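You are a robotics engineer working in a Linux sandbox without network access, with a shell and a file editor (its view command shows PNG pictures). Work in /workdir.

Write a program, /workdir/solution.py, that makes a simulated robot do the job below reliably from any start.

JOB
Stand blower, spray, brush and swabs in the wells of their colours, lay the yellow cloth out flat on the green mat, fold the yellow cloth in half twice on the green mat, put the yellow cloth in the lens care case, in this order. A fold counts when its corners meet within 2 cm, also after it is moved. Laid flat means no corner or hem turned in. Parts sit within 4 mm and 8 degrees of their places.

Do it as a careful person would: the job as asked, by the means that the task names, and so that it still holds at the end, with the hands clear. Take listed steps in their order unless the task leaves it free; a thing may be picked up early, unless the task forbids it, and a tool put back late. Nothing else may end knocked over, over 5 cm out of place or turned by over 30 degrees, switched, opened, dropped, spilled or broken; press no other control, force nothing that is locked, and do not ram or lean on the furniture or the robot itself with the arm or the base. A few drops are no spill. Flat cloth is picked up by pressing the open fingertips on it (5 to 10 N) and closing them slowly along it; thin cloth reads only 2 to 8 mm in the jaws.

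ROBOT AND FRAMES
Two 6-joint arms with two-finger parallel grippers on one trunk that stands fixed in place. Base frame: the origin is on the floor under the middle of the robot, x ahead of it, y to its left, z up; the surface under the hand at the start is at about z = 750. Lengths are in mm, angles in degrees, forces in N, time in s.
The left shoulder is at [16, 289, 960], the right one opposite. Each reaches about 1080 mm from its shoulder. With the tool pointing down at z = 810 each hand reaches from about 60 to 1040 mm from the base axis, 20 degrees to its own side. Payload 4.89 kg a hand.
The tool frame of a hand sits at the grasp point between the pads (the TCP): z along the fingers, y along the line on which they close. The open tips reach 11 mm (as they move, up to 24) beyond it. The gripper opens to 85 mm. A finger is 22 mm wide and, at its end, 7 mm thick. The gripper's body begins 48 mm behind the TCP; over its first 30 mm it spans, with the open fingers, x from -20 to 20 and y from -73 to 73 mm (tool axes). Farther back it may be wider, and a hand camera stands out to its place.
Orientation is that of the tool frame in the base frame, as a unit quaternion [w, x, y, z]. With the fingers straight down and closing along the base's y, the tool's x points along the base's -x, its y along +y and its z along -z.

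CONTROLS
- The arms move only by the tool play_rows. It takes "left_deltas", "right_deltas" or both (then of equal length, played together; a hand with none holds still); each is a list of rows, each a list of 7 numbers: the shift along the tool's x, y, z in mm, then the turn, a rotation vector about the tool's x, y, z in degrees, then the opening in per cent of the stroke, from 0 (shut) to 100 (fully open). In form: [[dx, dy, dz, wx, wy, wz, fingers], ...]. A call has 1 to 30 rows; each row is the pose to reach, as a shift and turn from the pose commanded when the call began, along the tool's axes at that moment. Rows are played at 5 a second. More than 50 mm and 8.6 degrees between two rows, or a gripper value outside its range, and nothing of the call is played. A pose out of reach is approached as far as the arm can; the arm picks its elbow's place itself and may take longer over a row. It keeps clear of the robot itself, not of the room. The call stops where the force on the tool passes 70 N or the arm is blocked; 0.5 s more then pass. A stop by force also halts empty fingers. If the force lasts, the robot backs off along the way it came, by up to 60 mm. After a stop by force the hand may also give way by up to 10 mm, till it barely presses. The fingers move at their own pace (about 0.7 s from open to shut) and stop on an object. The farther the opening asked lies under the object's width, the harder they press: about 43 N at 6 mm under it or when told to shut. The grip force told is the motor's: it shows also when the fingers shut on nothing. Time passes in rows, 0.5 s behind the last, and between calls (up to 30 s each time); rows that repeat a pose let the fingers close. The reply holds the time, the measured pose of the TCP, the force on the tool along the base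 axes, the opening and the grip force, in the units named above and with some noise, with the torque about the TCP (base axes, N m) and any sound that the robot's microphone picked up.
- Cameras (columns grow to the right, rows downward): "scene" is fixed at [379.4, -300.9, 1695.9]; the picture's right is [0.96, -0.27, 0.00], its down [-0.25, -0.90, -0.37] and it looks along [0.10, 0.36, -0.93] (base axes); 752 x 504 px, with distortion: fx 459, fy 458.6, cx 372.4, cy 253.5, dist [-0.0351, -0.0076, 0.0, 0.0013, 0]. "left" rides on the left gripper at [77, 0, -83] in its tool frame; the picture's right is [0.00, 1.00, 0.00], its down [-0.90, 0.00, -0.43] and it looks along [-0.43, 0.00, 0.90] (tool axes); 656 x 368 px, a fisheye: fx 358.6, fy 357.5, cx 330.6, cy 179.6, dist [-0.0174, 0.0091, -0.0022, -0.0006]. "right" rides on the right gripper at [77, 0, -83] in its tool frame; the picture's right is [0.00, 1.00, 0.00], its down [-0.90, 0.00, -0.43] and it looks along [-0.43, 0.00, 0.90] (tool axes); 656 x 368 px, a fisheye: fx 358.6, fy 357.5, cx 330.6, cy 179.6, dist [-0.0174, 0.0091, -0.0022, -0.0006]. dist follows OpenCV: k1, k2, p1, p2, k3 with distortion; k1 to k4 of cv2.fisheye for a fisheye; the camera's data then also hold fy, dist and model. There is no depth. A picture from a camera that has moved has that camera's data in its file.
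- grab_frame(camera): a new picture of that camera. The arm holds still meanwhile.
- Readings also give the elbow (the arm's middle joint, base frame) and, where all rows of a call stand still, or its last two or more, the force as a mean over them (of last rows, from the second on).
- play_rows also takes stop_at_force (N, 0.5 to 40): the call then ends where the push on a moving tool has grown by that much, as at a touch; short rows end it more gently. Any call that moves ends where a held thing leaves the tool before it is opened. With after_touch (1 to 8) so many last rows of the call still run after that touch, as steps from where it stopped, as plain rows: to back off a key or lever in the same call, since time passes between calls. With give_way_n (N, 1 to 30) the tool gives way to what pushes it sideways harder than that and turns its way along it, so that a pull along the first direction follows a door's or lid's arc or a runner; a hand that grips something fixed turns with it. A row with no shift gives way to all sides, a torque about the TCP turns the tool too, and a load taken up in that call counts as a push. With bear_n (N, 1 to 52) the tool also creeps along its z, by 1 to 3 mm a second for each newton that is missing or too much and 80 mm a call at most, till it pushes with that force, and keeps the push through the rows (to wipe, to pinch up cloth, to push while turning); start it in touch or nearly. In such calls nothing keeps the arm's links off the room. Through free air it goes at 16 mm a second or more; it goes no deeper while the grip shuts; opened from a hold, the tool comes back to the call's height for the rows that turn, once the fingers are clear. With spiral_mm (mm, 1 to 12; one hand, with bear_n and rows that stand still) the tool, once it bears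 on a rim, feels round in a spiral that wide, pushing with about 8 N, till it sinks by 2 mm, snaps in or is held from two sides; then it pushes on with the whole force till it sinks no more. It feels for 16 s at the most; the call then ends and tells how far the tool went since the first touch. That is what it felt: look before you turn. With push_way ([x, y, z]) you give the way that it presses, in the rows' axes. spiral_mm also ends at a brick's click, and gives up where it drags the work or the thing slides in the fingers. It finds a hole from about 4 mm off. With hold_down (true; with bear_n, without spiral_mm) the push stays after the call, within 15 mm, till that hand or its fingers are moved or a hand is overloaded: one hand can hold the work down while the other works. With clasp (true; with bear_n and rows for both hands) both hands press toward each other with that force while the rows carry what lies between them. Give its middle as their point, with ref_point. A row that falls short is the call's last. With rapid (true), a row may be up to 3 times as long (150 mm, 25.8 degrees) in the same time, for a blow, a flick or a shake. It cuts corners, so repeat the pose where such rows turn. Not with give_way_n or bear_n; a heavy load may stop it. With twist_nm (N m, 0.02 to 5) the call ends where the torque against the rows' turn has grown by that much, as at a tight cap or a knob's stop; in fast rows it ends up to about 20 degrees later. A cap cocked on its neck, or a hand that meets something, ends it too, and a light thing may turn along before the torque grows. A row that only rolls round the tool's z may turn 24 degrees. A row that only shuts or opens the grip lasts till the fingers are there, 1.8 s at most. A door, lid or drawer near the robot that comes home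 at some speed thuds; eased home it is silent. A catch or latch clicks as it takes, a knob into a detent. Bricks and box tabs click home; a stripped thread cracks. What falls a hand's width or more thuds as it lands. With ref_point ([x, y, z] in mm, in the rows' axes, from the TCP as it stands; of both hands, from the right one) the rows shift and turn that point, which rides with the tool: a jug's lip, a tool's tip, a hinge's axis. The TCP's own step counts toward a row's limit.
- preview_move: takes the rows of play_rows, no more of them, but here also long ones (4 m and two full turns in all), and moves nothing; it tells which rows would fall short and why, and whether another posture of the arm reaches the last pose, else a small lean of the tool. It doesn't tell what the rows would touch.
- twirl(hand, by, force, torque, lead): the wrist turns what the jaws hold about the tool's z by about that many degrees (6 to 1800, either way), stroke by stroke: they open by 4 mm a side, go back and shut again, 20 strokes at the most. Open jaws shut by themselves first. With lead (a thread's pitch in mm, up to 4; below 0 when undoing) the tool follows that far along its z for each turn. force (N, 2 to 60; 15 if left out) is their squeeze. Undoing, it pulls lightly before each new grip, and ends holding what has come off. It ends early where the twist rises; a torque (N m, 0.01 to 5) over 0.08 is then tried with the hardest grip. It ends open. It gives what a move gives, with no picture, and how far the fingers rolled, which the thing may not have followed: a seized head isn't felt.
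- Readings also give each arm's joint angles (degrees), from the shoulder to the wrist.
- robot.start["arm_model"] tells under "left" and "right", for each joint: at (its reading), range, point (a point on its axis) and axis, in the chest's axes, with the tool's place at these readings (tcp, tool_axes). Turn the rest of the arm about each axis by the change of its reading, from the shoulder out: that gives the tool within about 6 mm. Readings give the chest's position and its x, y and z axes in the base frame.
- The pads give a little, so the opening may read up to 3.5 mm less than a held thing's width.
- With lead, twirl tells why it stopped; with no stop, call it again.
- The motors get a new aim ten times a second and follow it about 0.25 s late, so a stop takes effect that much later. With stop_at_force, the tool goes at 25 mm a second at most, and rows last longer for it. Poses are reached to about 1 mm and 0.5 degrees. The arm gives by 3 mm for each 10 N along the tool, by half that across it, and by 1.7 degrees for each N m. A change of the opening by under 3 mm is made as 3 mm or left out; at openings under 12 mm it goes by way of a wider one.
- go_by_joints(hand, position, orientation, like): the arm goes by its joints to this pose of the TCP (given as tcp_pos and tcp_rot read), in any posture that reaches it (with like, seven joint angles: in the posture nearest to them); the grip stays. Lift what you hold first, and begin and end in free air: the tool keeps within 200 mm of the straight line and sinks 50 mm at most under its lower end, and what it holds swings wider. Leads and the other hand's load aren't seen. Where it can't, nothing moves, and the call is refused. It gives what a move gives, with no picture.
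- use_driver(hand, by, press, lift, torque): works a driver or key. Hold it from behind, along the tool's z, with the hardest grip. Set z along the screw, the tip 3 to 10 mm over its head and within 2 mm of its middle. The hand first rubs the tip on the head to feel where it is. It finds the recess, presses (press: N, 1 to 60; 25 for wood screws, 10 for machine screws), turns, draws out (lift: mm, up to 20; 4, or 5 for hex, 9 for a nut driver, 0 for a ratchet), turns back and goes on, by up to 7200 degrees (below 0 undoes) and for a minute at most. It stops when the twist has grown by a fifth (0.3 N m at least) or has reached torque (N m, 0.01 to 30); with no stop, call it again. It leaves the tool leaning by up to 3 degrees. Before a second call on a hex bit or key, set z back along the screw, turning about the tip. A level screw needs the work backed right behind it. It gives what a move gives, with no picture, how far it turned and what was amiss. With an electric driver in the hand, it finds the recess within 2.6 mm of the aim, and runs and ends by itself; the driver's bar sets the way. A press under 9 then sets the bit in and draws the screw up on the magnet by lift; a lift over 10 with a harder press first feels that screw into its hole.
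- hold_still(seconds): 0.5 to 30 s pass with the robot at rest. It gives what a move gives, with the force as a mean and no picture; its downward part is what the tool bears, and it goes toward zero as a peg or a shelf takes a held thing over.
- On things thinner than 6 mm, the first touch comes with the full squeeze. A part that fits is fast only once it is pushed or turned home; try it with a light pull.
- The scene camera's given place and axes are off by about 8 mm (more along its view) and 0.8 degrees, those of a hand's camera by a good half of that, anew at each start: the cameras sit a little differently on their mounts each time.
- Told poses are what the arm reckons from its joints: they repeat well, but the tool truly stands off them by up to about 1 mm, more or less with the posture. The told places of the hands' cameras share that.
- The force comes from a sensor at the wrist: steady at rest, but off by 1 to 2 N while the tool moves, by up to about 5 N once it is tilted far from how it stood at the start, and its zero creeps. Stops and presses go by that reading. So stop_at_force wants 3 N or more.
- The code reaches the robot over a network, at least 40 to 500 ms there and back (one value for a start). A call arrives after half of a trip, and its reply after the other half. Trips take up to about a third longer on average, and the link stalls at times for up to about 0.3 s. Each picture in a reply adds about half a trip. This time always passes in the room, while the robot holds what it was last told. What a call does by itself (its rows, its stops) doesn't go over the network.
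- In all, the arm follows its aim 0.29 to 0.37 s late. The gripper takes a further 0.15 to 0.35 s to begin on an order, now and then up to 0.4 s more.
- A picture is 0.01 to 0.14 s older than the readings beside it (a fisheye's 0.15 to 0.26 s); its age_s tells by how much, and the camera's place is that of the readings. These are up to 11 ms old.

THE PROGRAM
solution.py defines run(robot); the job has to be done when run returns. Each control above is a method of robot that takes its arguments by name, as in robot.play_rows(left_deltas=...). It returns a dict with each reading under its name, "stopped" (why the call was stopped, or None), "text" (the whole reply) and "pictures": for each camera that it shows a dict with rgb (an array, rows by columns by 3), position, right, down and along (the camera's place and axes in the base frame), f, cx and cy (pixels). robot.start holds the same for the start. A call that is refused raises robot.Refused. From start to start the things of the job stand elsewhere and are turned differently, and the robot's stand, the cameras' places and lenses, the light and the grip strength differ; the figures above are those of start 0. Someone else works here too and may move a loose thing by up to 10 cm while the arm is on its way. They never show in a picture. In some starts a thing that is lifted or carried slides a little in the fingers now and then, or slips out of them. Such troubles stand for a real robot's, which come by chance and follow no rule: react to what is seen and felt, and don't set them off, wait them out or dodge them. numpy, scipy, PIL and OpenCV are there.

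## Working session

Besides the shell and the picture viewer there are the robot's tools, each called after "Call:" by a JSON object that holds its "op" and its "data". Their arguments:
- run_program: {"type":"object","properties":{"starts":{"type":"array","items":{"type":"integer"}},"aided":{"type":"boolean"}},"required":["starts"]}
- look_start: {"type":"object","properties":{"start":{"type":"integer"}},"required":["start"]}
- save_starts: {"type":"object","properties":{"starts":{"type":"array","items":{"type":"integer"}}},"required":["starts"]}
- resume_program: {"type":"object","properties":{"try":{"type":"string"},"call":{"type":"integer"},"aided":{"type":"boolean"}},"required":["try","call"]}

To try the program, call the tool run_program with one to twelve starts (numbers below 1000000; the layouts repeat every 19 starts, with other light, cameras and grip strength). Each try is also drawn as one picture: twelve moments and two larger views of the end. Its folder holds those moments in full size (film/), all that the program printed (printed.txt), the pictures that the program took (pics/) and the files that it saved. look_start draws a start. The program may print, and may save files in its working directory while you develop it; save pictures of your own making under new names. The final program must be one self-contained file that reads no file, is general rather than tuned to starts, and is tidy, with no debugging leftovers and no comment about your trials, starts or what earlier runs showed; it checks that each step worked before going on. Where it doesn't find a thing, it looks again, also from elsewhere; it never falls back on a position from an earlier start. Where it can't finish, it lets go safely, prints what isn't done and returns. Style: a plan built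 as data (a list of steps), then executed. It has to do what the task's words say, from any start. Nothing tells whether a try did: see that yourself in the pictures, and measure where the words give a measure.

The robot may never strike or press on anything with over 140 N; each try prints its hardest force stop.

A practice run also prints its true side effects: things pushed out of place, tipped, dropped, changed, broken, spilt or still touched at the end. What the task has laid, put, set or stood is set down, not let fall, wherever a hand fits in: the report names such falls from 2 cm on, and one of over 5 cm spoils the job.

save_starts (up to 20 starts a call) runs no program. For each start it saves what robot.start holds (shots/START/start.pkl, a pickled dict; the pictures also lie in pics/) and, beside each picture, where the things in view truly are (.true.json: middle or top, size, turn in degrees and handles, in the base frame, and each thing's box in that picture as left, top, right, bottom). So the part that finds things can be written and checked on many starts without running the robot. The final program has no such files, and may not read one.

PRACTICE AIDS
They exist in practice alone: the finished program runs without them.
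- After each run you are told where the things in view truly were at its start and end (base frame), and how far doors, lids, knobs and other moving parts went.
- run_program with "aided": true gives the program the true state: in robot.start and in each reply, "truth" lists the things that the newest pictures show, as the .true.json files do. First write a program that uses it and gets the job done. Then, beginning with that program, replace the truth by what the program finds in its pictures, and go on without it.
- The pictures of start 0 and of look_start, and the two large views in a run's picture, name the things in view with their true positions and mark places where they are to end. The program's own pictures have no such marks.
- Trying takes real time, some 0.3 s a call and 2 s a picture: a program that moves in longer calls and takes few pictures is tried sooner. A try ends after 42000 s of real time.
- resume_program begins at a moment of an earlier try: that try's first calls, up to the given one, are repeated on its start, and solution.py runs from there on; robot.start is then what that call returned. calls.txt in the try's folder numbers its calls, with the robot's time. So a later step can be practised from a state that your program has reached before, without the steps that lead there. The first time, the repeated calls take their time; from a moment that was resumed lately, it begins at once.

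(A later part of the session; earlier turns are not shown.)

```bash
cd /workdir; cat dev/src/10_camera.py dev/src/20_vision.py
```

```text
"""Stands four lens care items in their wells, spreads and folds the cloth, and packs it.

Lengths are in mm, angles in degrees, forces in N; places are in the base frame.
"""
import contextlib
import functools
import itertools
import re
from collections import namedtuple

import cv2
import numpy as np
from scipy import ndimage
from scipy.optimize import least_squares, minimize
from scipy.spatial.transform import Rotation as Rot

HANDS = ('left', 'right')
TABLE_Z = 750.0
MAT_Z = 752.0


class Trouble(Exception):
    """A step cannot be finished."""


# ---------------------------------------------------------------- plane geometry

def unit(angle):
    return np.array([np.cos(np.radians(angle)), np.sin(np.radians(angle))])


def heading(v):
    return float(np.degrees(np.arctan2(v[1], v[0])))


def turned(points, angle):
    c, s = unit(angle)
    return np.asarray(points, float) @ np.array([[c, s], [-s, c]])


def wrap(angle, near=0.0, period=360.0):
    return (angle - near + period / 2) % period - period / 2 + near


def norm(v):
    return np.linalg.norm(v, axis=-1)


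def at(xy, z):
    return np.array([xy[0], xy[1], z], float)


def box_corners(middle, size, angle=0.0):
    signs = np.array([[1, 1], [-1, 1], [-1, -1], [1, -1]])
    return turned(signs * np.asarray(size) / 2, angle) + middle


def box_distance(points, middle, size, angle=0.0):
    """Signed distance of points from a rectangle, negative inside."""
    q = np.abs(turned(np.asarray(points) - middle, -angle)) - np.asarray(size) / 2
    return norm(np.maximum(q, 0)) + np.minimum(q.max(axis=-1), 0)


# ---------------------------------------------------------------- cameras

class View:
    """A picture with its camera; `mount` is a small shift and turn of the camera in its own axes."""

    def __init__(self, picture, mount=None, gap=85.0):
        self.picture = picture
        self.rgb = np.ascontiguousarray(picture['rgb'])
        self.fisheye = picture.get('model') == 'fisheye'
        self.dist = np.array(picture.get('dist', np.zeros(5)), float)
        self.focal = np.array([picture['f'], picture.get('fy', picture['f'])])
        self.middle = np.array([picture['cx'], picture['cy']])
        self.told_axes = np.stack([picture[k] for k in ('right', 'down', 'along')], axis=1)
        self.eye, self.axes = self.pose(np.zeros(6) if mount is None else mount)
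        self.clear = np.ones(self.rgb.shape[:2], np.uint8)
        if self.fisheye:
            finger = FINGER_SHUT + (FINGER_OPEN - FINGER_SHUT) * gap / 85
            for side in (1, -1):
                cv2.fillPoly(self.clear, [np.int32(finger * [side, 1] + self.middle)], 0)

    def pose(self, mount):
        turn = Rot.from_rotvec(mount[3:], degrees=True).as_matrix()
        return self.picture['position'] + self.told_axes @ mount[:3], self.told_axes @ turn

    def project(self, points):
        x, y, z = np.moveaxis((np.asarray(points, float) - self.eye) @ self.axes, -1, 0)
        k = self.dist
        if self.fisheye:
            r = np.maximum(np.hypot(x, y), 1e-9)
            t = np.arctan2(r, z)
            gain = t * np.polyval([k[3], k[2], k[1], k[0], 1], t * t) / r
            u, v = x * gain, y * gain
            valid = t < 1.35
        else:
            a, b = x / np.maximum(z, 1), y / np.maximum(z, 1)
            r2 = a * a + b * b
            gain = np.polyval([k[4], k[1], k[0], 1], r2)
            u = a * gain + 2 * k[2] * a * b + k[3] * (r2 + 2 * a * a)
            v = b * gain + k[2] * (r2 + 2 * b * b) + 2 * k[3] * a * b
            valid = r2 < 1.6
        return np.where(valid[..., None], np.stack([u, v], -1) * self.focal + self.middle, -1000.0)

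    def rays(self, pixels):
        """Unit rays through pixels, in the camera's own axes."""
        matrix = np.array([[self.focal[0], 0, self.middle[0]], [0, self.focal[1], self.middle[1]], [0, 0, 1]])
        undo = cv2.fisheye.undistortPoints if self.fisheye else cv2.undistortPoints
        flat = undo(np.asarray(pixels, float).reshape(-1, 1, 2), matrix, self.dist).reshape(-1, 2)
        rays = np.column_stack([flat, np.ones(len(flat))])
        return rays / norm(rays)[:, None]

    def on_level(self, pixels, z):
        return hit_level(self.eye, self.rays(pixels) @ self.axes.T, z)

    def sample(self, image, points):
        uv = self.project(points).astype(np.float32)
        grid = uv.reshape(-1, uv.shape[-2], 2)
        out = cv2.remap(image, grid[..., 0], grid[..., 1], cv2.INTER_LINEAR)
        return out.reshape(uv.shape[:-1] + image.shape[2:])


def hit_level(eye, rays, z):
    return eye[:2] + rays[:, :2] * ((z - eye[2]) / np.minimum(rays[:, 2], -1e-3))[:, None]


# A finger's outline in a hand camera's picture, in pixels from the middle.
FINGER_OPEN = np.array([[325, 200], [275, 115], [200, 110], [150, 42], [105, 42], [90, 95], [115, 200]])
FINGER_SHUT = np.array([[290, 200], [130, 90], [60, 80], [38, 14], [-4, 14], [-4, 95], [-4, 200]])


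class Plan:
    """A view redrawn from above on the level z: rows run along x, columns along y."""

    def __init__(self, view, middle, half, z, step=1.0):
        self.view, self.z, self.step = view, z, step
        self.origin = np.asarray(middle, float)[:2] - half
        count = int(2 * half / step) + 1
        self.xy = self.origin + step * np.stack(np.mgrid[:count, :count], -1)
        uv = view.project(np.dstack([self.xy, np.full((count, count), z)])).astype(np.float32)
        self.rgb = cv2.remap(view.rgb, uv[..., 0], uv[..., 1], cv2.INTER_LINEAR)
        self.seen = cv2.remap(view.clear * 255, uv[..., 0], uv[..., 1], cv2.INTER_LINEAR) > 250

    def place(self, pixels):
        return self.origin + self.step * np.asarray(pixels, float)[..., ::-1]

    def read(self, image, xy):
        index = np.moveaxis((np.asarray(xy, float) - self.origin) / self.step, -1, 0)
        return ndimage.map_coordinates(image, index, order=1, mode='constant')


def peak(scores):
    """Place (column, row) and height of a map's peak, to a fraction of a cell."""
    _, top, _, (col, row) = cv2.minMaxLoc(scores)
    place = np.array([col, row], float)
    if 0 < col < scores.shape[1] - 1 and 0 < row < scores.shape[0] - 1:
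        for axis, (a, b) in enumerate([(scores[row, col - 1], scores[row, col + 1]),
                                       (scores[row - 1, col], scores[row + 1, col])]):
            place[axis] += 0.5 * (b - a) / max(2 * top - a - b, 1e-6)
    return place, top


def common_marks(first, second, middle, search):
    """Rays of two views to the same marks in the grain of the table top."""
    patch, plans, greys = 14, [], []
    for view in (first, second):
        plan = Plan(view, middle, 330, TABLE_Z)
        grey = np.log(plan.rgb.astype(np.float32)[..., :2].sum(axis=2) + 20)
        greys.append(cv2.GaussianBlur(grey, (0, 0), 1.2) - cv2.GaussianBlur(grey, (0, 0), 6))
        plans.append(plan)
    bare = [(is_colour(p.rgb, 'wood') | is_colour(p.rgb, 'green')) & p.seen for p in plans]
    usable = ndimage.minimum_filter(ndimage.median_filter(bare[0] & bare[1], 5), 2 * patch + 9, mode='constant')
    usable &= ndimage.minimum_filter(np.ones_like(usable), 2 * (patch + search) + 3, mode='constant')
    marks = cv2.goodFeaturesToTrack(greys[0], 250, 0.002, 12, mask=usable.astype(np.uint8), blockSize=13)
    pairs = []
    for col, row in ([] if marks is None else marks[:, 0].astype(int)):
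        reach = patch + search
        scores = cv2.matchTemplate(greys[1][row - reach:row + reach + 1, col - reach:col + reach + 1],
                                   greys[0][row - patch:row + patch + 1, col - patch:col + patch + 1],
                                   cv2.TM_CCOEFF_NORMED)
        place, score = peak(scores)
        if score > 0.7 and np.abs(place - search).max() < search - 1:
            pairs.append([[col, row], place - search + [col, row]])
    pairs = np.array(pairs, float).reshape(-1, 2, 2)
    rays = []
    for k, plan in enumerate(plans):
        points = np.column_stack([plan.place(pairs[:, k]), np.full(len(pairs), TABLE_Z)])
        rays.append((points - plan.view.eye) @ plan.view.axes)
    levels = np.where(plans[0].read(is_colour(plans[0].rgb, 'green') * 1.0, plans[0].place(pairs[:, 0])) > 0.5,
                      MAT_Z, TABLE_Z)
    return rays[0], rays[1], levels


def fit_mounts(shots, middle):
    """How each camera sits on its mount, from the agreement of its views of the table top."""
    names = sorted({name for name, _ in shots})
    spread = np.concatenate([[8, 8, 12, 0.8, 0.8, 0.8] if n == 'scene' else [4, 4, 4, 0.5, 0.5, 0.5]
                             for n in names])
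    values, misses = np.zeros(6 * len(names)), np.zeros(0)
    for search in (26, 6):
        mounts = dict(zip(names, values.reshape(-1, 6)))
        views = [(name, View(picture, mounts[name])) for name, picture in shots]
        links = [(a, b, *common_marks(a[1], b[1], middle, search))
                 for a, b in itertools.combinations(views, 2)]

        def gaps(x):
            trial = dict(zip(names, x.reshape(-1, 6)))
            out = []
            for a, b, rays_a, rays_b, levels in links:
                (eye_a, axes_a), (eye_b, axes_b) = a[1].pose(trial[a[0]]), b[1].pose(trial[b[0]])
                out.append(hit_level(eye_a, rays_a @ axes_a.T, levels) - hit_level(eye_b, rays_b @ axes_b.T, levels))
            return np.concatenate(out)

        for scale in (4.0, 0.7):
            values = least_squares(lambda x: np.concatenate([gaps(x).ravel(), x / spread]), values,
                                   loss='cauchy', f_scale=scale, x_scale=spread, max_nfev=25).x
        misses = norm(gaps(values))
    return dict(zip(names, values.reshape(-1, 6))), misses


# ---------------------------------------------------------------- colours

# Hue range (0 to 180, may wrap), least saturation, least brightness.
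COLOURS = {
    'wood': (170, 15, 45, 30),
    'orange': (5, 18, 120, 70),
    'yellow': (18, 36, 70, 45),
    'green': (40, 88, 70, 25),
    'blue': (98, 120, 80, 35),
    'purple': (128, 165, 70, 30),
}


def is_colour(rgb, name):
    low, high, saturation, brightness = COLOURS[name]
    h, s, v = cv2.split(cv2.cvtColor(rgb, cv2.COLOR_RGB2HSV))
    hue = (h >= low) & (h <= high) if low < high else (h >= low) | (h <= high)
    return hue & (s >= saturation) & (v >= brightness)


def ramp(x, low, high):
    return np.clip((x - low) / (high - low), 0, 1).astype(np.float32)


def likeness(rgb, name):
    """How much each pixel looks like the paint of an item or of its well, 0 to 1."""
    soft = cv2.GaussianBlur(rgb, (0, 0), 0.7)
    r, g, b = np.moveaxis(soft.astype(np.float32) + 4, -1, 0)
    top = np.maximum(np.maximum(r, g), b)
    colourless = ramp((top - np.minimum(np.minimum(r, g), b)) / top, 0.42, 0.25)
    if name == 'plain':
        return colourless
    if name == 'dark':
        return ramp(r / np.median(r), 0.75, 0.45)
    if name == 'orange':
        hue, wood = (g - b) / np.maximum(r - b, 1), is_colour(soft, 'wood')
        deep = ramp((g - b) / top, 0.15, 0.27) * ramp(g / b / np.percentile(np.append((g / b)[wood], 1.15), 25), 1.3, 1.75)
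        glaring = ramp(hue - np.percentile(np.append(hue[wood], 0.22), 25), 0.1, 0.15) * ramp(hue, 0.62, 0.55) * ramp(r, 175, 205)
        return np.maximum(is_colour(soft, name) * deep, glaring * ramp((r - b) / r, 0.3, 0.42))
    if name == 'green':
        return is_colour(soft, name) * ramp(b / g, 0.67, 0.57)
    return is_colour(soft, name).astype(np.float32)


def largest_patch(mask):
    labels, count = ndimage.label(mask)
    return labels == 1 + np.argmax(np.bincount(labels.ravel())[1:]) if count else mask


def climb(score, start, steps):
    """The nearest maximum of a score."""
    start = np.asarray(start, float)
    found = minimize(lambda x: -score(x), start, method='Nelder-Mead',
                     options={'initial_simplex': np.vstack([start, start + np.diag(steps)]),
                              'xatol': 0.03, 'fatol': 1e-4})
    return found.x, -found.fun


def grid(*ranges):
    """All combinations of (half width, step) offsets."""
    axes = [np.arange(-half, half + step / 2, step) for half, step in ranges]
    return np.stack(np.meshgrid(*axes, indexing='ij'), -1).reshape(-1, len(axes))


# ---------------------------------------------------------------- the mat

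MAT_SIZE = np.array([296.0, 320.0])
Spot = namedtuple('Spot', 'middle angle')


def find_mat(views, near, half):
    """The mat, placed by its near, far and right edges; the case may cover its left part."""
    plans = [Plan(view, near, half, MAT_Z, 2.0) for view in views]
    green = np.any([is_colour(p.rgb, 'green') & p.seen for p in plans], axis=0)
    patch = largest_patch(ndimage.binary_opening(green, np.ones((9, 9))))
    if patch.sum() * 4 < 0.3 * MAT_SIZE.prod():
        return None
    points = plans[0].xy[patch & ~ndimage.binary_erosion(patch)]
    angle = min(np.arange(-20, 20.1, 0.25),
                key=lambda a: np.ptp(turned(points, -a)[:, 0]) - np.percentile(turned(points - points.mean(0), -a)[:, 1], 1)
                + np.percentile(turned(points - points.mean(0), -a)[:, 1], 12))
    x, y = turned(points, -angle).T
    if abs(np.ptp(x) - MAT_SIZE[0]) > 25:
        return None
    middle = [(x.min() + x.max()) / 2, np.percentile(y, 6) - 1 + MAT_SIZE[1] / 2]
    return Spot(turned(middle, angle), float(angle))


# ---------------------------------------------------------------- the items

# parts: (colour, [(height, radius), ...]) from the foot up; well: place in the case's own axes.
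Item = namedtuple('Item', 'name colour parts width grip_height well well_radius')
ITEMS = (
    Item('blower', 'orange', [('orange', [(0, 17), (20, 17), (32, 22), (52, 22), (68, 8)]),
                              ('dark', [(68, 6.5), (98, 2)])], 44, 56, (-68, 98.3), 20),
    Item('spray', 'blue', [('blue', [(0, 15), (58, 15)]),
                           ('plain', [(58, 9), (68, 9), (68.1, 6.5), (83, 6.5)])], 30, 53, (-18, 98.3), 18),
    Item('brush', 'green', [('green', [(0, 11), (48, 11)]), (None, [(48, 8.5), (60, 8.5)]),
                            ('plain', [(60, 8), (78, 11.5), (88, 6)])], 22, 50, (27, 98.3), 14),
    Item('swabs', 'purple', [('purple', [(0, 13), (62, 13)]),
                             ('plain', [(62, 14), (74, 14)])], 28, 58, (71, 98.3), 16),
)
CIRCLE = np.array([unit(a) for a in range(0, 360, 6)])


def item_height(item):
    return item.parts[-1][1][-1][0]


def slices(item):
    """Height, radius and part number of thin slices of an item."""
    rows = []
    for number, (_, profile) in enumerate(item.parts):
        heights, radii = np.array(profile, float).T
        for h in np.linspace(heights[0], heights[-1], int(np.ptp(heights) / 2) + 1):
            rows.append((h, np.interp(h, heights, radii), number))
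    return np.array(rows).T


def discs(item, eye, foot):
    """An upright item's slices as the eye throws them on the level of its foot."""
    heights, radii, numbers = slices(item)
    gain = (eye[2] - foot[2]) / (eye[2] - foot[2] - heights)
< truncated lines 345-462 >
...nh(2 * rim - one - other) * seen).sum() / len(points)
    return score


def wall_score(view):
    points = np.concatenate([np.linspace(a, b, 40) for a, b in CASE_WALLS])
    normals = np.concatenate([[(1, 0) if a[0] == b[0] else (0, 1)] * 40 for a, b in CASE_WALLS])
    return ridge_score(view, points, normals, CASE_TOP_Z, 3.5)


def ring_score(view, items):
    points = np.concatenate([item.well + item.well_radius * CIRCLE for item in items])
    return ridge_score(view, points, np.concatenate([CIRCLE] * len(items)), WELL_TOP_Z, 2.6)


def find_case(views, near, half):
    """The case, by its grey shape and the colours of its wells, then by the rims of its walls."""
    step = 4.0
    plans = [Plan(view, near, half + 200, WELL_TOP_Z + 4, step / 2) for view in views]
    seen = np.maximum(sum(p.seen.astype(np.float32) for p in plans), 1)

    def merged(maps, size):
        return cv2.blur(sum(m * p.seen for m, p in zip(maps, plans)).astype(np.float32) / seen, (size, size))

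    grey = merged([2 * likeness(p.rgb, 'plain') - 1 for p in plans], 5)
    paints = [merged([likeness(p.rgb, item.colour) for p in plans], 19) for item in ITEMS]
    body = grid((88, 44), (125, 25))
    body = body[body[:, 1] < 60]
    edge = np.concatenate([np.linspace(a, b, 6, endpoint=False) for a, b in
                           zip(box_corners(0, CASE_SIZE + 34), np.roll(box_corners(0, CASE_SIZE + 34), 1, axis=0))])
    margin, size = int(200 / (step / 2)), len(grey)

    def shifted(image, local, angle):
        rows, cols = np.round(turned(local, angle) / (step / 2)).astype(int) + margin
        return image[rows:rows + size - 2 * margin:2, cols:cols + size - 2 * margin:2]

    best = (-np.inf, None)
    for angle in np.arange(0, 360, 4.0):
        shape = (sum(shifted(grey, p, angle) for p in body) / len(body)
                 - sum(shifted(grey, p, angle) for p in edge) / len(edge))
        colour = sum(np.minimum(shifted(paint, item.well, angle), 0.3) for paint, item in zip(paints, ITEMS))
        total = (shape + colour) * (colour > 0.35)
        index = np.unravel_index(total.argmax(), total.shape)
        if total[index] > best[0]:
            best = (total[index], np.array([*plans[0].xy[margin + 2 * index[0], margin + 2 * index[1]], angle]))
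    if best[0] < 1.2:
        return None
    rims = [score for view in views for score in (wall_score(view), ring_score(view, ITEMS))]

    def score(x):
        return sum(rim(x) for rim in rims) / len(views)

    guess = best[1]
    for offsets in (grid((24, 3), (9, 3), (3, 1.5)), grid((3, 1), (3, 1), (1.5, 0.5))):
        guess = max(guess + np.column_stack([turned(offsets[:, :2], guess[2]), offsets[:, 2]]), key=score)
    guess, height = climb(score, guess, [0.5, 0.5, 0.3])
    note('case', guess, best[0], height)
    return Spot(guess[:2], wrap(guess[2])) if height > 0.15 else None


def find_well(view, case, item, empty):
    """From close by: the case as its bright rims show it, set by the item's own well; None if they are elsewhere."""
    rings, walls, own = ring_score(view, empty), wall_score(view), ring_score(view, [item])
    guess = np.array([*case.middle, case.angle])
    guess = max(guess + grid((6, 1), (6, 1), (0, 1)), key=lambda x: rings(x) + walls(x))
    guess, _ = climb(lambda x: rings(x) + walls(x), [*guess, 0], [0.5, 0.5, 0.3, 1.0])
    shift, height = climb(lambda x: own([*(guess[:2] + x), *guess[2:]]), [0, 0], [0.4, 0.4])
    note('well', guess, shift, height)
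    return Spot(guess[:2] + shift, wrap(guess[2])) if height > 0.25 and norm(shift) < 2.5 else None


# ---------------------------------------------------------------- items in any pose

UP = np.array([0.0, 0.0, 1.0])
Sight = namedtuple('Sight', 'foot axis')     # axis: the way from the foot to the head


def tilt_of(axis):
    return float(np.degrees(np.arccos(np.clip(axis[2], -1, 1))))


def swung(axis, by):
    """An axis swung about two directions across it, by degrees."""
    across = np.linalg.svd(axis[None])[2][1:]
    return Rot.from_rotvec(np.asarray(by) @ across, degrees=True).apply(axis)


def hull(pixels):
    return cv2.convexHull(np.int32(pixels.reshape(-1, 2) * 8))


def well_mask(view, item, case, margin):
    """The pixels that an item's well takes up."""
    mask, rim = np.zeros_like(view.clear), on_case(case, item.well + (item.well_radius + margin) * CIRCLE)
    well = view.project([[at(xy, z) for xy in rim] for z in (CASE_FLOOR_Z + 1, WELL_TOP_Z)])
    if well.min() > -999:
        cv2.fillConvexPoly(mask, hull(well), 1, shift=3)
    return mask > 0


def paint_of(view, item, case, seated=False):
    """How much each pixel shows an item's paint, and where that can be told: not behind fingers or cloth, nor at its empty well."""
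    telling = view.clear * ~is_colour(view.rgb, 'yellow') * (seated | ~well_mask(view, item, case, 3.5))
    return likeness(view.rgb, item.colour) * telling, telling


def paint_places(views, item, case, near):
    """The middles of patches of an item's colour and size, the nearest first."""
    places = []
    for view in views:
        plan = Plan(view, near, 600, TABLE_Z + 25, 3.0)
        paint = view.sample(paint_of(view, item, case)[0], np.dstack([plan.xy, np.full(plan.seen.shape, plan.z)]))
        count, _, stats, middles = cv2.connectedComponentsWithStats(np.uint8(ndimage.binary_opening(paint > 0.5, np.ones((3, 3)))))
        for area, place in zip(stats[1:, cv2.CC_STAT_AREA] * 9, plan.place(middles[1:])):
            if 200 < area < 6000 and all(norm(place - known) > 45 for known in places):
                places.append(place)
    return sorted(places, key=lambda place: norm(place - near))


class Patch:
    """The patch of an item's colour that a view shows round a point, to compare with drawings of the item."""

    def __init__(self, view, item, point, case, seated=False):
        self.view = view
        self.well = well_mask(view, item, case, 1.0) & seated
        paint, self.telling = paint_of(view, item, case, seated)
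        labels = ndimage.label(ndimage.binary_opening(paint > 0.4, np.ones((3, 3))))[0]
        uv = view.project(point + grid((24, 4), (24, 4), (0, 1))).round().astype(int)
        met = np.unique(ndimage.map_coordinates(labels, uv.T[::-1], order=0))
        self.paint = paint * ndimage.binary_dilation(np.isin(labels, met[met > 0]), iterations=2)
        self.area = self.paint.sum()
        knots = np.array([(*knot, number) for number, (_, profile) in enumerate(item.parts, 1) for knot in profile])
        self.heights, self.radii, self.numbers = knots.T
        self.pieces = np.flatnonzero(np.diff(self.numbers) == 0)

    def drawing(self, sight):
        """A window of the picture, and the number of the part that each of its pixels would show."""
        middles = sight.foot + self.heights[:, None] * sight.axis
        uv = self.view.project(middles[:, None] + self.radii[:, None, None] * (CIRCLE[::3] @ np.linalg.svd(sight.axis[None])[2][1:]))
        low, high = (np.int32(np.clip(edge, 0, self.paint.shape[::-1])) for edge in (uv.min(axis=(0, 1)) - 8, uv.max(axis=(0, 1)) + 8))
        parts = np.zeros(np.maximum(high - low, 0)[::-1], np.uint8)
        for k in self.pieces[::1 if (self.view.eye - middles[1]) @ sight.axis > 0 else -1] if parts.size else []:
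            cv2.fillConvexPoly(parts, hull(uv[k:k + 2] - low), int(self.numbers[k]), shift=3)
        return np.s_[low[1]:high[1], low[0]:high[0]], parts

    def overlap(self, sight):
        """The share that the patch and the drawn body have in common."""
        window, parts = self.drawing(sight)
        body = ((parts == 1) | (parts == 0) & self.well[window]) & (self.telling[window] > 0)
        common = self.paint[window][body].sum()
        return common / max(body.sum() + (self.paint[window].sum() * 3 + self.area) / 4 - common, 1)

    def head_contrast(self, sight):
        """How much the place of the drawn head differs from what is round it, 0 to 1."""
        window, parts = self.drawing(sight)
        head = (parts > 1) & (self.telling[window] > 0)
        beside = ndimage.binary_dilation(head, iterations=6) & ~ndimage.binary_dilation(parts > 0, iterations=2)
        if head.sum() < 10 or beside.sum() < 10:
            return 0.0
        logs = np.log(self.view.rgb[window] + 20.0)
        return np.minimum(norm(logs[head][:, None] - logs[beside][::4]).min(axis=1) * 3, 1).mean()

    def pixels(self):
        return np.argwhere(self.paint > 0.5)[:, ::-1]


def fit_item(views, item, near, case):
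    """How an item stands or lies, from views at some distance from each other; None if it is not there."""
    patches = [Patch(view, item, at(near, TABLE_Z + 25), case) for view in views]
    if min(patch.area for patch in patches) < 100:
        return None
    height = min(np.arange(TABLE_Z + 8, TABLE_Z + 70, 2),
                 key=lambda z: np.ptp([p.view.on_level(p.pixels().mean(axis=0), z)[0] for p in patches], axis=0).sum())
    middle, way = line_through(np.concatenate([p.view.on_level(p.pixels()[::5], height) for p in patches]))
    fits = []
    for seed in (UP, at(way, 0), at(-way, 0)):
        def sight(x):
            axis = swung(seed, x[3:])
            return Sight(x[:3] - axis * item.parts[0][1][-1][0] / 2, axis)

        best = [*middle, height, 0, 0]
        for scale in (1.0, 0.4):
            best, overlap = climb(lambda x: np.mean([p.overlap(sight(x)) for p in patches]), best, scale * np.array([4, 4, 4, 15, 15]))
        fits.append((overlap + 0.3 * np.mean([p.head_contrast(sight(best)) for p in patches]), overlap, sight(best)))
    note('fits', [(round(float(f[0]), 2), round(float(f[1]), 2), f[2].foot.round(), f[2].axis.round(2)) for f in fits])
    _, overlap, found = max(fits, key=lambda fit: fit[0])
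    return found if overlap > 0.55 else None


def stands_at(view, item, foot, case, tilt):
    """Whether a view shows an item on a place, upright within an angle."""
    seated = foot[2] == CASE_FLOOR_Z
    patch = Patch(view, item, foot + 38 * UP, case, seated)

    def overlap(x):
        return patch.overlap(Sight(foot + at(x[2:], 0), swung(UP, x[:2]))) - 0.004 * norm(x[2:]) ** 2

    best, share = climb(overlap, np.zeros(4), [4, 4, 1, 1])
    note('stands', item.name, norm(best[:2]), best[2:], share)
    return share > (0.7 if seated else 0.5) and norm(best[:2]) < tilt


def slid_by(view, item, foot, case):
    """How far a held item has slid down from where its foot should be; None if it is far down or askew."""
    patch = Patch(view, item, foot + 30 * UP, case)
    overlap, slide = max((patch.overlap(Sight(foot - slide * UP, UP)), slide) for slide in range(-3, 20))
    note('slid', item.name, slide, overlap)
    return slide if overlap > 0.6 and slide < 12 else None


# ---------------------------------------------------------------- the cloth

CLOTH_SIDE = 246.0
SPACING = 2.0       # between the points of an outline

# inward: heading of the bisector into the cloth; rise: how far two views of it differ, nil where it lies flat.
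Corner = namedtuple('Corner', 'tip inward angle rise index')
# outline: anticlockwise from above; middle, size, angle: the smallest rectangle round it.
Cloth = namedtuple('Cloth', 'outline corners area middle size angle')


def cross(a, b):
    return a[..., 0] * b[..., 1] - a[..., 1] * b[..., 0]


def area_of(outline):
    return cross(outline, np.roll(outline, -1, axis=0)).sum() / 2


def line_through(points):
    """A point and the direction of the best line through points."""
    middle = points.mean(axis=0)
    way = np.linalg.svd(points - middle, full_matrices=False)[2][0]
    return middle, way * np.sign(way @ (points[-1] - points[0]))


def meeting(a, b):
    return a[0] + a[1] * cross(b[0] - a[0], b[1]) / cross(a[1], b[1])


def yellow_patch(plan):
    yellow = ndimage.binary_opening(is_colour(cv2.GaussianBlur(plan.rgb, (0, 0), 0.8), 'yellow'), np.ones((3, 3)))
    return ndimage.binary_fill_holes(largest_patch(yellow & plan.seen))


def outline_of(plan, patch):
    contours, _ = cv2.findContours(patch.astype(np.uint8), cv2.RETR_EXTERNAL, cv2.CHAIN_APPROX_NONE)
    points = ndimage.gaussian_filter1d(plan.place(contours[0][:, 0]), 1.5, axis=0, mode='wrap')
    points = points if area_of(points) > 0 else points[::-1]
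    points = np.vstack([points, points[:1]])
    along = np.concatenate([[0], np.cumsum(norm(np.diff(points, axis=0)))])
    return np.column_stack([np.interp(np.arange(0, along[-1], SPACING), along, c) for c in points.T])


def corners_of(outline, rises):
    """The pointed places of an outline."""
    before, after = outline - np.roll(outline, 9, axis=0), np.roll(outline, -9, axis=0) - outline
    turns = np.degrees(np.arctan2(cross(before, after), (before * after).sum(axis=1)))
    rises = ndimage.uniform_filter1d(rises, 31, mode='wrap')
    corners = []
    for index in np.flatnonzero((turns > 35) & (turns == ndimage.maximum_filter1d(turns, 15, mode='wrap'))):
        one, two = (line_through(outline.take(index + way * np.arange(2, 17), axis=0, mode='wrap')) for way in (1, -1))
        angle = wrap(heading(two[1]) - heading(one[1]), 180)
        if 20 < angle < 150:
            tip = meeting(one, two)
            tip = tip if norm(tip - outline[index]) < 5 else outline[index]
            corners.append(Corner(tip, heading(one[1]) + angle / 2, angle, rises[index], index))
    return corners


def find_cloth(views, near, level=MAT_Z, whole=True, half=300):
    """The cloth as far as the views agree on it; with `whole`, None unless each shows all of it."""
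    plans = [Plan(view, near, half, level + 2) for view in views]
    patches = [yellow_patch(plan) for plan in plans]
    if whole and any((patch & ~ndimage.binary_erosion(plan.seen, iterations=3)).any() for plan, patch in zip(plans, patches)):
        return None
    common = largest_patch(np.all(patches, axis=0))
    if common.sum() < 3000:
        return None
    outline = outline_of(plans[0], common)
    rises = plans[0].read(ndimage.distance_transform_edt(np.any(patches, axis=0)), outline) - 1
    middle, size, angle = cv2.minAreaRect(outline.astype(np.float32))
    size = size[::-1] if abs(wrap(angle, 0, 180)) > 45 else size
    return Cloth(outline, corners_of(outline, rises), common.sum(), np.array(middle), np.array(size), wrap(angle, 0, 90))


def corner_near(cloth, xy, within):
    corners = [c for c in (cloth.corners if cloth else []) if norm(c.tip - xy) < within]
    return min(corners, key=lambda c: norm(c.tip - xy), default=None)


def is_flat(cloth, allowance):
    """Four square corners, a full side apart: no corner or hem is turned in. Ripples may take an allowance off a side."""
    tips = np.array([c.tip for c in cloth.corners if abs(c.angle - 90) < 12 + allowance]).reshape(-1, 2)
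    short = 8 + min(allowance, 8)
    return (len(tips) == 4 and np.abs(norm(tips - np.roll(tips, 1, axis=0)) - CLOTH_SIDE).max() < short
            and cloth.area > CLOTH_SIDE * (CLOTH_SIDE - short + 2))
```

```bash
cd /workdir; sed -n 120,250p dev/src/20_vision.py; cat dev/src/30_motion.py
```

```text
def discs(item, eye, foot):
    """An upright item's slices as the eye throws them on the level of its foot."""
    heights, radii, numbers = slices(item)
    gain = (eye[2] - foot[2]) / (eye[2] - foot[2] - heights)
    return eye[:2] + (foot[:2] - eye[:2]) * gain[:, None], radii * gain, numbers.astype(int)


def outline(middles, radii):
    """Points and outward normals round a union of discs."""
    points = middles[:, None] + radii[:, None, None] * CIRCLE
    depth = (radii - norm(points[:, :, None] - middles)).max(axis=2)
    points, normals = points[depth < 0.02], np.broadcast_to(CIRCLE, points.shape)[depth < 0.02]
    _, keep = np.unique(np.round(points / 2.5), axis=0, return_index=True)
    return points[keep], normals[keep]


def item_scores(view, item, feet):
    """For each foot place, how well the colours show the item upright there; and the share of it in view."""
    feet = np.asarray(feet, float)
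    maps = {c: likeness(view.rgb, c) for c, _ in item.parts if c}
    clear = (view.clear * ~is_colour(view.rgb, 'yellow')).astype(np.float32)
    away = feet[:, :2] - view.eye[:2]
    distances = norm(away)
    along = away / np.maximum(distances, 1e-6)[:, None]
    across = along[:, ::-1] * [-1, 1]
    scores, shares = np.zeros(len(feet)), np.zeros(len(feet))
    bands = np.round(distances / 20)
    for band in np.unique(bands):
        chosen = np.flatnonzero(bands == band)
        foot = at(view.eye[:2] + [distances[chosen].mean(), 0], feet[0, 2])
        middles, radii, numbers = discs(item, view.eye, foot)
        middles = middles - foot[:2]
        rim, normals = outline(middles, radii)
        cells = grid((2 * radii.max() + middles[-1, 0], 3.0), (radii.max(), 3.0))
        inside = norm(cells[:, None] - middles) < radii
        owner = np.where(inside, numbers, -1).max(axis=1)

        def mean_of(image, local, most):
            local = local[np.linspace(0, len(local) - 1, min(most, len(local))).astype(int)]
            xy = (feet[chosen, None, :2] + local[:, :1] * along[chosen, None] + local[:, 1:] * across[chosen, None])
            points = np.dstack([xy, np.full(xy.shape[:2], feet[0, 2])])
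            seen = view.sample(clear, points)
            return (view.sample(image, points) * seen).sum(axis=1) / np.maximum(seen.sum(axis=1), 1), seen.mean(axis=1)

        body = cells[owner == 0] if (owner == 0).sum() > 5 else rim
        head_colour = item.parts[-1][0]
        in_body, share = mean_of(maps[item.colour], body, 50)
        round_body, _ = mean_of(maps[item.colour], rim + 4 * normals, 40)
        in_head, _ = mean_of(maps[head_colour], cells[owner == len(item.parts) - 1], 25)
        scores[chosen] = (in_body - round_body) * (0.4 + 0.6 * in_head)
        shares[chosen] = share
    return scores, shares


def edge_score(view, item, foot):
    """A score of the sideways shift of an upright item: the colour step across its outline."""
    plan = Plan(view, foot, 230, foot[2], 0.75)
    logs = np.log(cv2.GaussianBlur(plan.rgb.astype(np.float32), (0, 0), 0.8) + 12)
    layers = [logs[..., 1] * 0.7, (logs[..., 0] - logs[..., 1]) * 1.5, (logs[..., 1] - logs[..., 2]) * 1.5]
    middles, radii, _ = discs(item, view.eye, foot)
    rim, normals = outline(middles, radii)
    nearest = np.abs(norm(rim[:, None] - middles) - radii).argmin(axis=1)
    gain = (radii / slices(item)[1])[nearest, None]
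    keep = plan.read(ndimage.binary_erosion(plan.seen, iterations=6) * 1.0, rim) > 0.9
    rim, normals, gain = rim[keep], normals[keep], gain[keep]

    def score(shift):
        points = rim + gain * np.asarray(shift)[..., None, :]
        steps = [plan.read(layer, points + 1.2 * normals) - plan.read(layer, points - 1.2 * normals) for layer in layers]
        return np.sqrt(np.sqrt(np.square(steps).sum(axis=0))).sum(axis=-1) / 60
    return score


def find_item(views, item, near, half, level=TABLE_Z, exclude=None):
    """Where an item stands upright, or None."""
    def best_of(places):
        feet = np.column_stack([places, np.full(len(places), level)])
        scores, shares = np.moveaxis(np.array([item_scores(v, item, feet) for v in views]), 1, 0)
        weights = ramp(shares, 0.3, 0.7)
        total = (scores * weights).sum(axis=0) / np.maximum(weights.sum(axis=0), 1)
        return places[total.argmax()], total.max()

    places = np.asarray(near) + grid((half, 4.0), (half, 4.0))
    if exclude is not None:
        places = places[~exclude(places)]
    place, score = best_of(places)
    place, score = best_of(place + grid((6, 1.0), (6, 1.0)))
    note('item', item.name, place, score)
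    if score < 0.25:
        return None
    edges = [edge_score(v, item, at(place, level)) for v in views]
    shifts = grid((4, 1.0), (4, 1.0))
    start = shifts[sum(edge(shifts) for edge in edges).argmax()]
    return place + climb(lambda x: sum(edge(x) for edge in edges), start, [0.5, 0.5])[0]


# ---------------------------------------------------------------- the case

CASE_SIZE = np.array([200.0, 275.0])
CASE_TOP_Z, WELL_TOP_Z, CASE_FLOOR_Z = 779.0, 772.0, 755.0
TRAY_MIDDLE, TRAY_SIZE = np.array([0.0, -38.0]), np.array([194.0, 193.0])
CASE_WALLS = [((-98.5, -136), (-98.5, 136)), ((98.5, -136), (98.5, 136)), ((-98.5, -136), (98.5, -136)),
              ((-98.5, 136), (98.5, 136)), ((-98.5, 60), (98.5, 60))]


def on_case(case, local):
    return case.middle + turned(local, case.angle)


def ridge_score(view, points, normals, z, width):
    """A score of the case's place: how much brighter than their sides the given thin rims are."""
    image = np.log(cv2.GaussianBlur(view.rgb.astype(np.float32).sum(axis=2), (0, 0), 0.8) + 30)
    local = points + np.array([0, -width, width])[:, None, None] * normals
    clear = cv2.erode(view.clear, np.ones((5, 5)), borderValue=0)

    def score(x):
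        xy = turned(local, x[2]) + x[:2]
        uv = view.project(np.dstack([xy, np.full(xy.shape[:2], z + (x[3] if len(x) > 3 else 0))]))
        index = [uv[..., 1], uv[..., 0]]
        rim, one, other = ndimage.map_coordinates(image, index, order=1, mode='nearest')
        seen = ndimage.map_coordinates(clear, index, order=0).all(axis=0)
        return (np.tanh(2 * rim - one - other) * seen).sum() / len(points)
    return score


def wall_score(view):
    points = np.concatenate([np.linspace(a, b, 40) for a, b in CASE_WALLS])
    normals = np.concatenate([[(1, 0) if a[0] == b[0] else (0, 1)] * 40 for a, b in CASE_WALLS])
    return ridge_score(view, points, normals, CASE_TOP_Z, 3.5)


# ---------------------------------------------------------------- the robot

OPEN = 85.0
POINTING_DOWN = Rot.from_matrix(np.diag([-1.0, 1.0, -1.0]))
CAMERA_BACK, CAMERA_UP = 77.0, 83.0
OUTWARD = {'left': 1.0, 'right': -1.0}

# yaw: heading from the camera to the fingers, which close across it; lean: where the fingertips point.
Pose = namedtuple('Pose', 'pos yaw gap lean', defaults=[(0.0, 0.0)])


class Slipped(Exception):
    """What a hand held has left it."""


class Blocked(Exception):
    """A move ended against something."""


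def rotation(pose):
    tilt = Rot.from_rotvec([pose.lean[1], -pose.lean[0], 0], degrees=True)
    return tilt * Rot.from_euler('z', pose.yaw, degrees=True) * POINTING_DOWN


def between(a, b, share):
    return Pose(*(np.asarray(p, float) + (np.asarray(q, float) - p) * share for p, q in zip(a, b)))


def tip_reach(gap):
    """How far the fingertips stand out beyond the grasp point."""
    return 24 - 13 * (gap / OPEN) ** 2.5


def other(hand):
    return HANDS[1 - HANDS.index(hand)]


class Rig:
    """The two arms and three cameras, moved by poses in the base frame."""

    def __init__(self, robot):
        self.robot = robot
        self.readings = dict(robot.start)
        self.mounts = {}
        chest = np.array(robot.start['chest position'])
        self.shoulder = {hand: chest + robot.start['arm_model'][hand]['point'][0] for hand in HANDS}
        self.aim = {hand: Pose(None, 0.0, min(self.width(hand), OPEN)) for hand in HANDS}
        for hand in HANDS:
            self.sync(hand)

    def pos(self, hand):
        return np.array(self.readings[hand + '_tcp_pos'], float)

    def force(self, hand):
        return np.array(self.readings[hand + '_contact_force'], float)

    def width(self, hand):
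        return self.readings[hand + '_width']

    def sync(self, hand, pressing=0.0):
        """Takes the measured pose as the commanded one; a pressing arm has given way."""
        w, x, y, z = self.readings[hand + '_tcp_rot']
        turn = Rot.from_quat([x, y, z, w])
        axis = turn.apply([0, 0, 1])
        lean = axis[:2] / max(norm(axis[:2]), 1e-9) * np.degrees(np.arccos(np.clip(-axis[2], -1, 1)))
        level = rotation(Pose(None, 0.0, 0.0, lean))
        yaw = -np.degrees((level.inv() * turn).as_rotvec()[2])
        old = self.aim[hand]
        self.aim[hand] = Pose(self.pos(hand) + 0.3 * pressing * axis, wrap(yaw, old.yaw), old.gap, lean)

    def bearing(self, hand, xy):
        """The heading of the arm when its hand is over a place."""
        way = np.asarray(xy)[:2] - self.shoulder[hand][:2]
        return heading(way) + OUTWARD[hand] * np.degrees(np.arcsin(min(133 / norm(way), 1)))

    def reaches(self, hand, pose, margin=12.0):
        axis = rotation(pose).apply([0, 0, 1])
        wrist = np.asarray(pose.pos) - 242 * axis
        bearing = self.bearing(hand, wrist)
        normal = at(unit(bearing + 90), 0)
        link = np.cross(axis, normal)
        knuckle = wrist - 100 * link / norm(link) - self.shoulder[hand]
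        span = norm(knuckle - normal * (knuckle @ normal))
        return 150 < span < 817 - margin and abs(pose.yaw - bearing) < 165

    def yaws(self, hand, xy, yaw, period=180.0):
        """The equivalent yaws that the wrist can take over a place, the nearest to its present one first."""
        choices = wrap(yaw, 0, period) + period * np.arange(-4, 5)
        return sorted(choices[np.abs(choices - self.bearing(hand, xy)) < 160], key=lambda y: abs(y - self.aim[hand].yaw))

    def move(self, paths, step=45.0, hold=0, **options):
        """Moves hands together through equally many poses each; True if a touch that was asked for ended it."""
        rows = {hand: [self.aim[hand]] for hand in paths}
        for leg in zip(*paths.values()):
            starts = [rows[hand][-1] for hand in paths]
            count = max(max(norm(np.asarray(b.pos) - a.pos) / step,
                            (abs(b.yaw - a.yaw) + norm(np.asarray(b.lean) - a.lean)) / 8.0, 1)
                        for a, b in zip(starts, leg))
            count = int(np.ceil(count))
            for hand, a, b in zip(paths, starts, leg):
                rows[hand] += [between(a, b, k / count) for k in range(1, count + 1)]
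        rows = {hand: poses[1:] + poses[-1:] * hold for hand, poses in rows.items()}
        for _ in range(12):
            left = len(next(iter(rows.values())))
            if not left:
                return False
            size = int(np.ceil(left / np.ceil(left / 30)))
            played = self.play({hand: poses[:size] for hand, poses in rows.items()}, options)
            if played is None:
                return True
            rows = {hand: poses[played:] for hand, poses in rows.items()}
        raise Blocked('the move does not come to its end')

    def deltas(self, rows):
        """Poses for each hand as the robot takes them."""
        deltas = {}
        for hand, poses in rows.items():
            start, back = self.aim[hand].pos, rotation(self.aim[hand]).inv()
            deltas[hand + '_deltas'] = [
                [*back.apply(pose.pos - start).tolist(), *(back * rotation(pose)).as_rotvec(degrees=True).tolist(),
                 float(np.clip(pose.gap / OPEN * 100, 0, 100))] for pose in poses]
        return deltas

    def can_follow(self, hand, poses):
        """Whether the robot itself finds that an arm reaches a row of poses."""
        text = self.robot.preview_move(**self.deltas({hand: poses}))['text']
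        note('preview', text[:200])
        return 'fall short' not in text

    def play(self, rows, options):
        """Plays one call and tells how many of its rows are done; None after a touch that was asked for."""
        reply = self.robot.play_rows(**self.deltas(rows), **options)
        self.readings.update(reply)
        stopped = reply['stopped']
        for hand, poses in rows.items():
            self.aim[hand] = poses[-1]
            if stopped or 'bear_n' in options or norm(self.pos(hand) - poses[-1].pos) > 8:
                self.sync(hand, 0.0 if stopped else options.get('bear_n', 0.0))
        note('move', stopped, options, *[(hand, self.pos(hand), self.force(hand), self.width(hand)) for hand in rows])
        if not stopped:
            return len(poses)
        if 'left the tool' in stopped:
            if all(self.pinches(hand) for hand in rows):    # only a fold of cloth has settled in the jaws
                return int(re.search(r'row (\d+)', stopped)[1]) - 1
            raise Slipped(stopped)
        if 'stop_at_force' in options or 'spiral_mm' in options:
            return None
        raise Blocked(stopped)

    def pinches(self, hand):
        """Whether jaws that are told to shut have something thin between them."""
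        return self.aim[hand].gap < 7 and self.width(hand) > 0.3

    def go(self, hand, *poses, **options):
        return self.move({hand: poses}, **options)

    def changed(self, hand, rise=0.0, **parts):
        """The hand's commanded pose with some parts changed."""
        pose = self.aim[hand]._replace(**parts)
        return pose._replace(pos=pose.pos + np.array([0, 0, rise]))

    def over(self, hand, pose, height):
        """Up to a height, across at that height and down to a pose."""
        now = self.aim[hand]
        top = max(height, pose.pos[2])
        return [now._replace(pos=at(now.pos, max(now.pos[2], height))), pose._replace(pos=at(pose.pos, top)), pose]

    def settle(self, *hands):
        self.move({hand: [self.aim[hand]] for hand in hands}, hold=1)

    def picture(self, camera):
        return self.robot.grab_frame(camera=camera)['pictures'][camera]

    def view(self, camera):
        """A new picture; a hand that takes one is at rest in free air, so its pose is read anew."""
        if camera in HANDS:
            self.sync(camera)
        return View(self.picture(camera), self.mounts.get(camera), self.width(camera) if camera in HANDS else OPEN)


def camera_over(xy, height, yaw, back=0.0):
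    """The pose that has the hand's camera at a height, `back` short of a place."""
    return Pose(at(np.asarray(xy) + unit(yaw) * (CAMERA_BACK - back), height - CAMERA_UP), yaw, OPEN)
```

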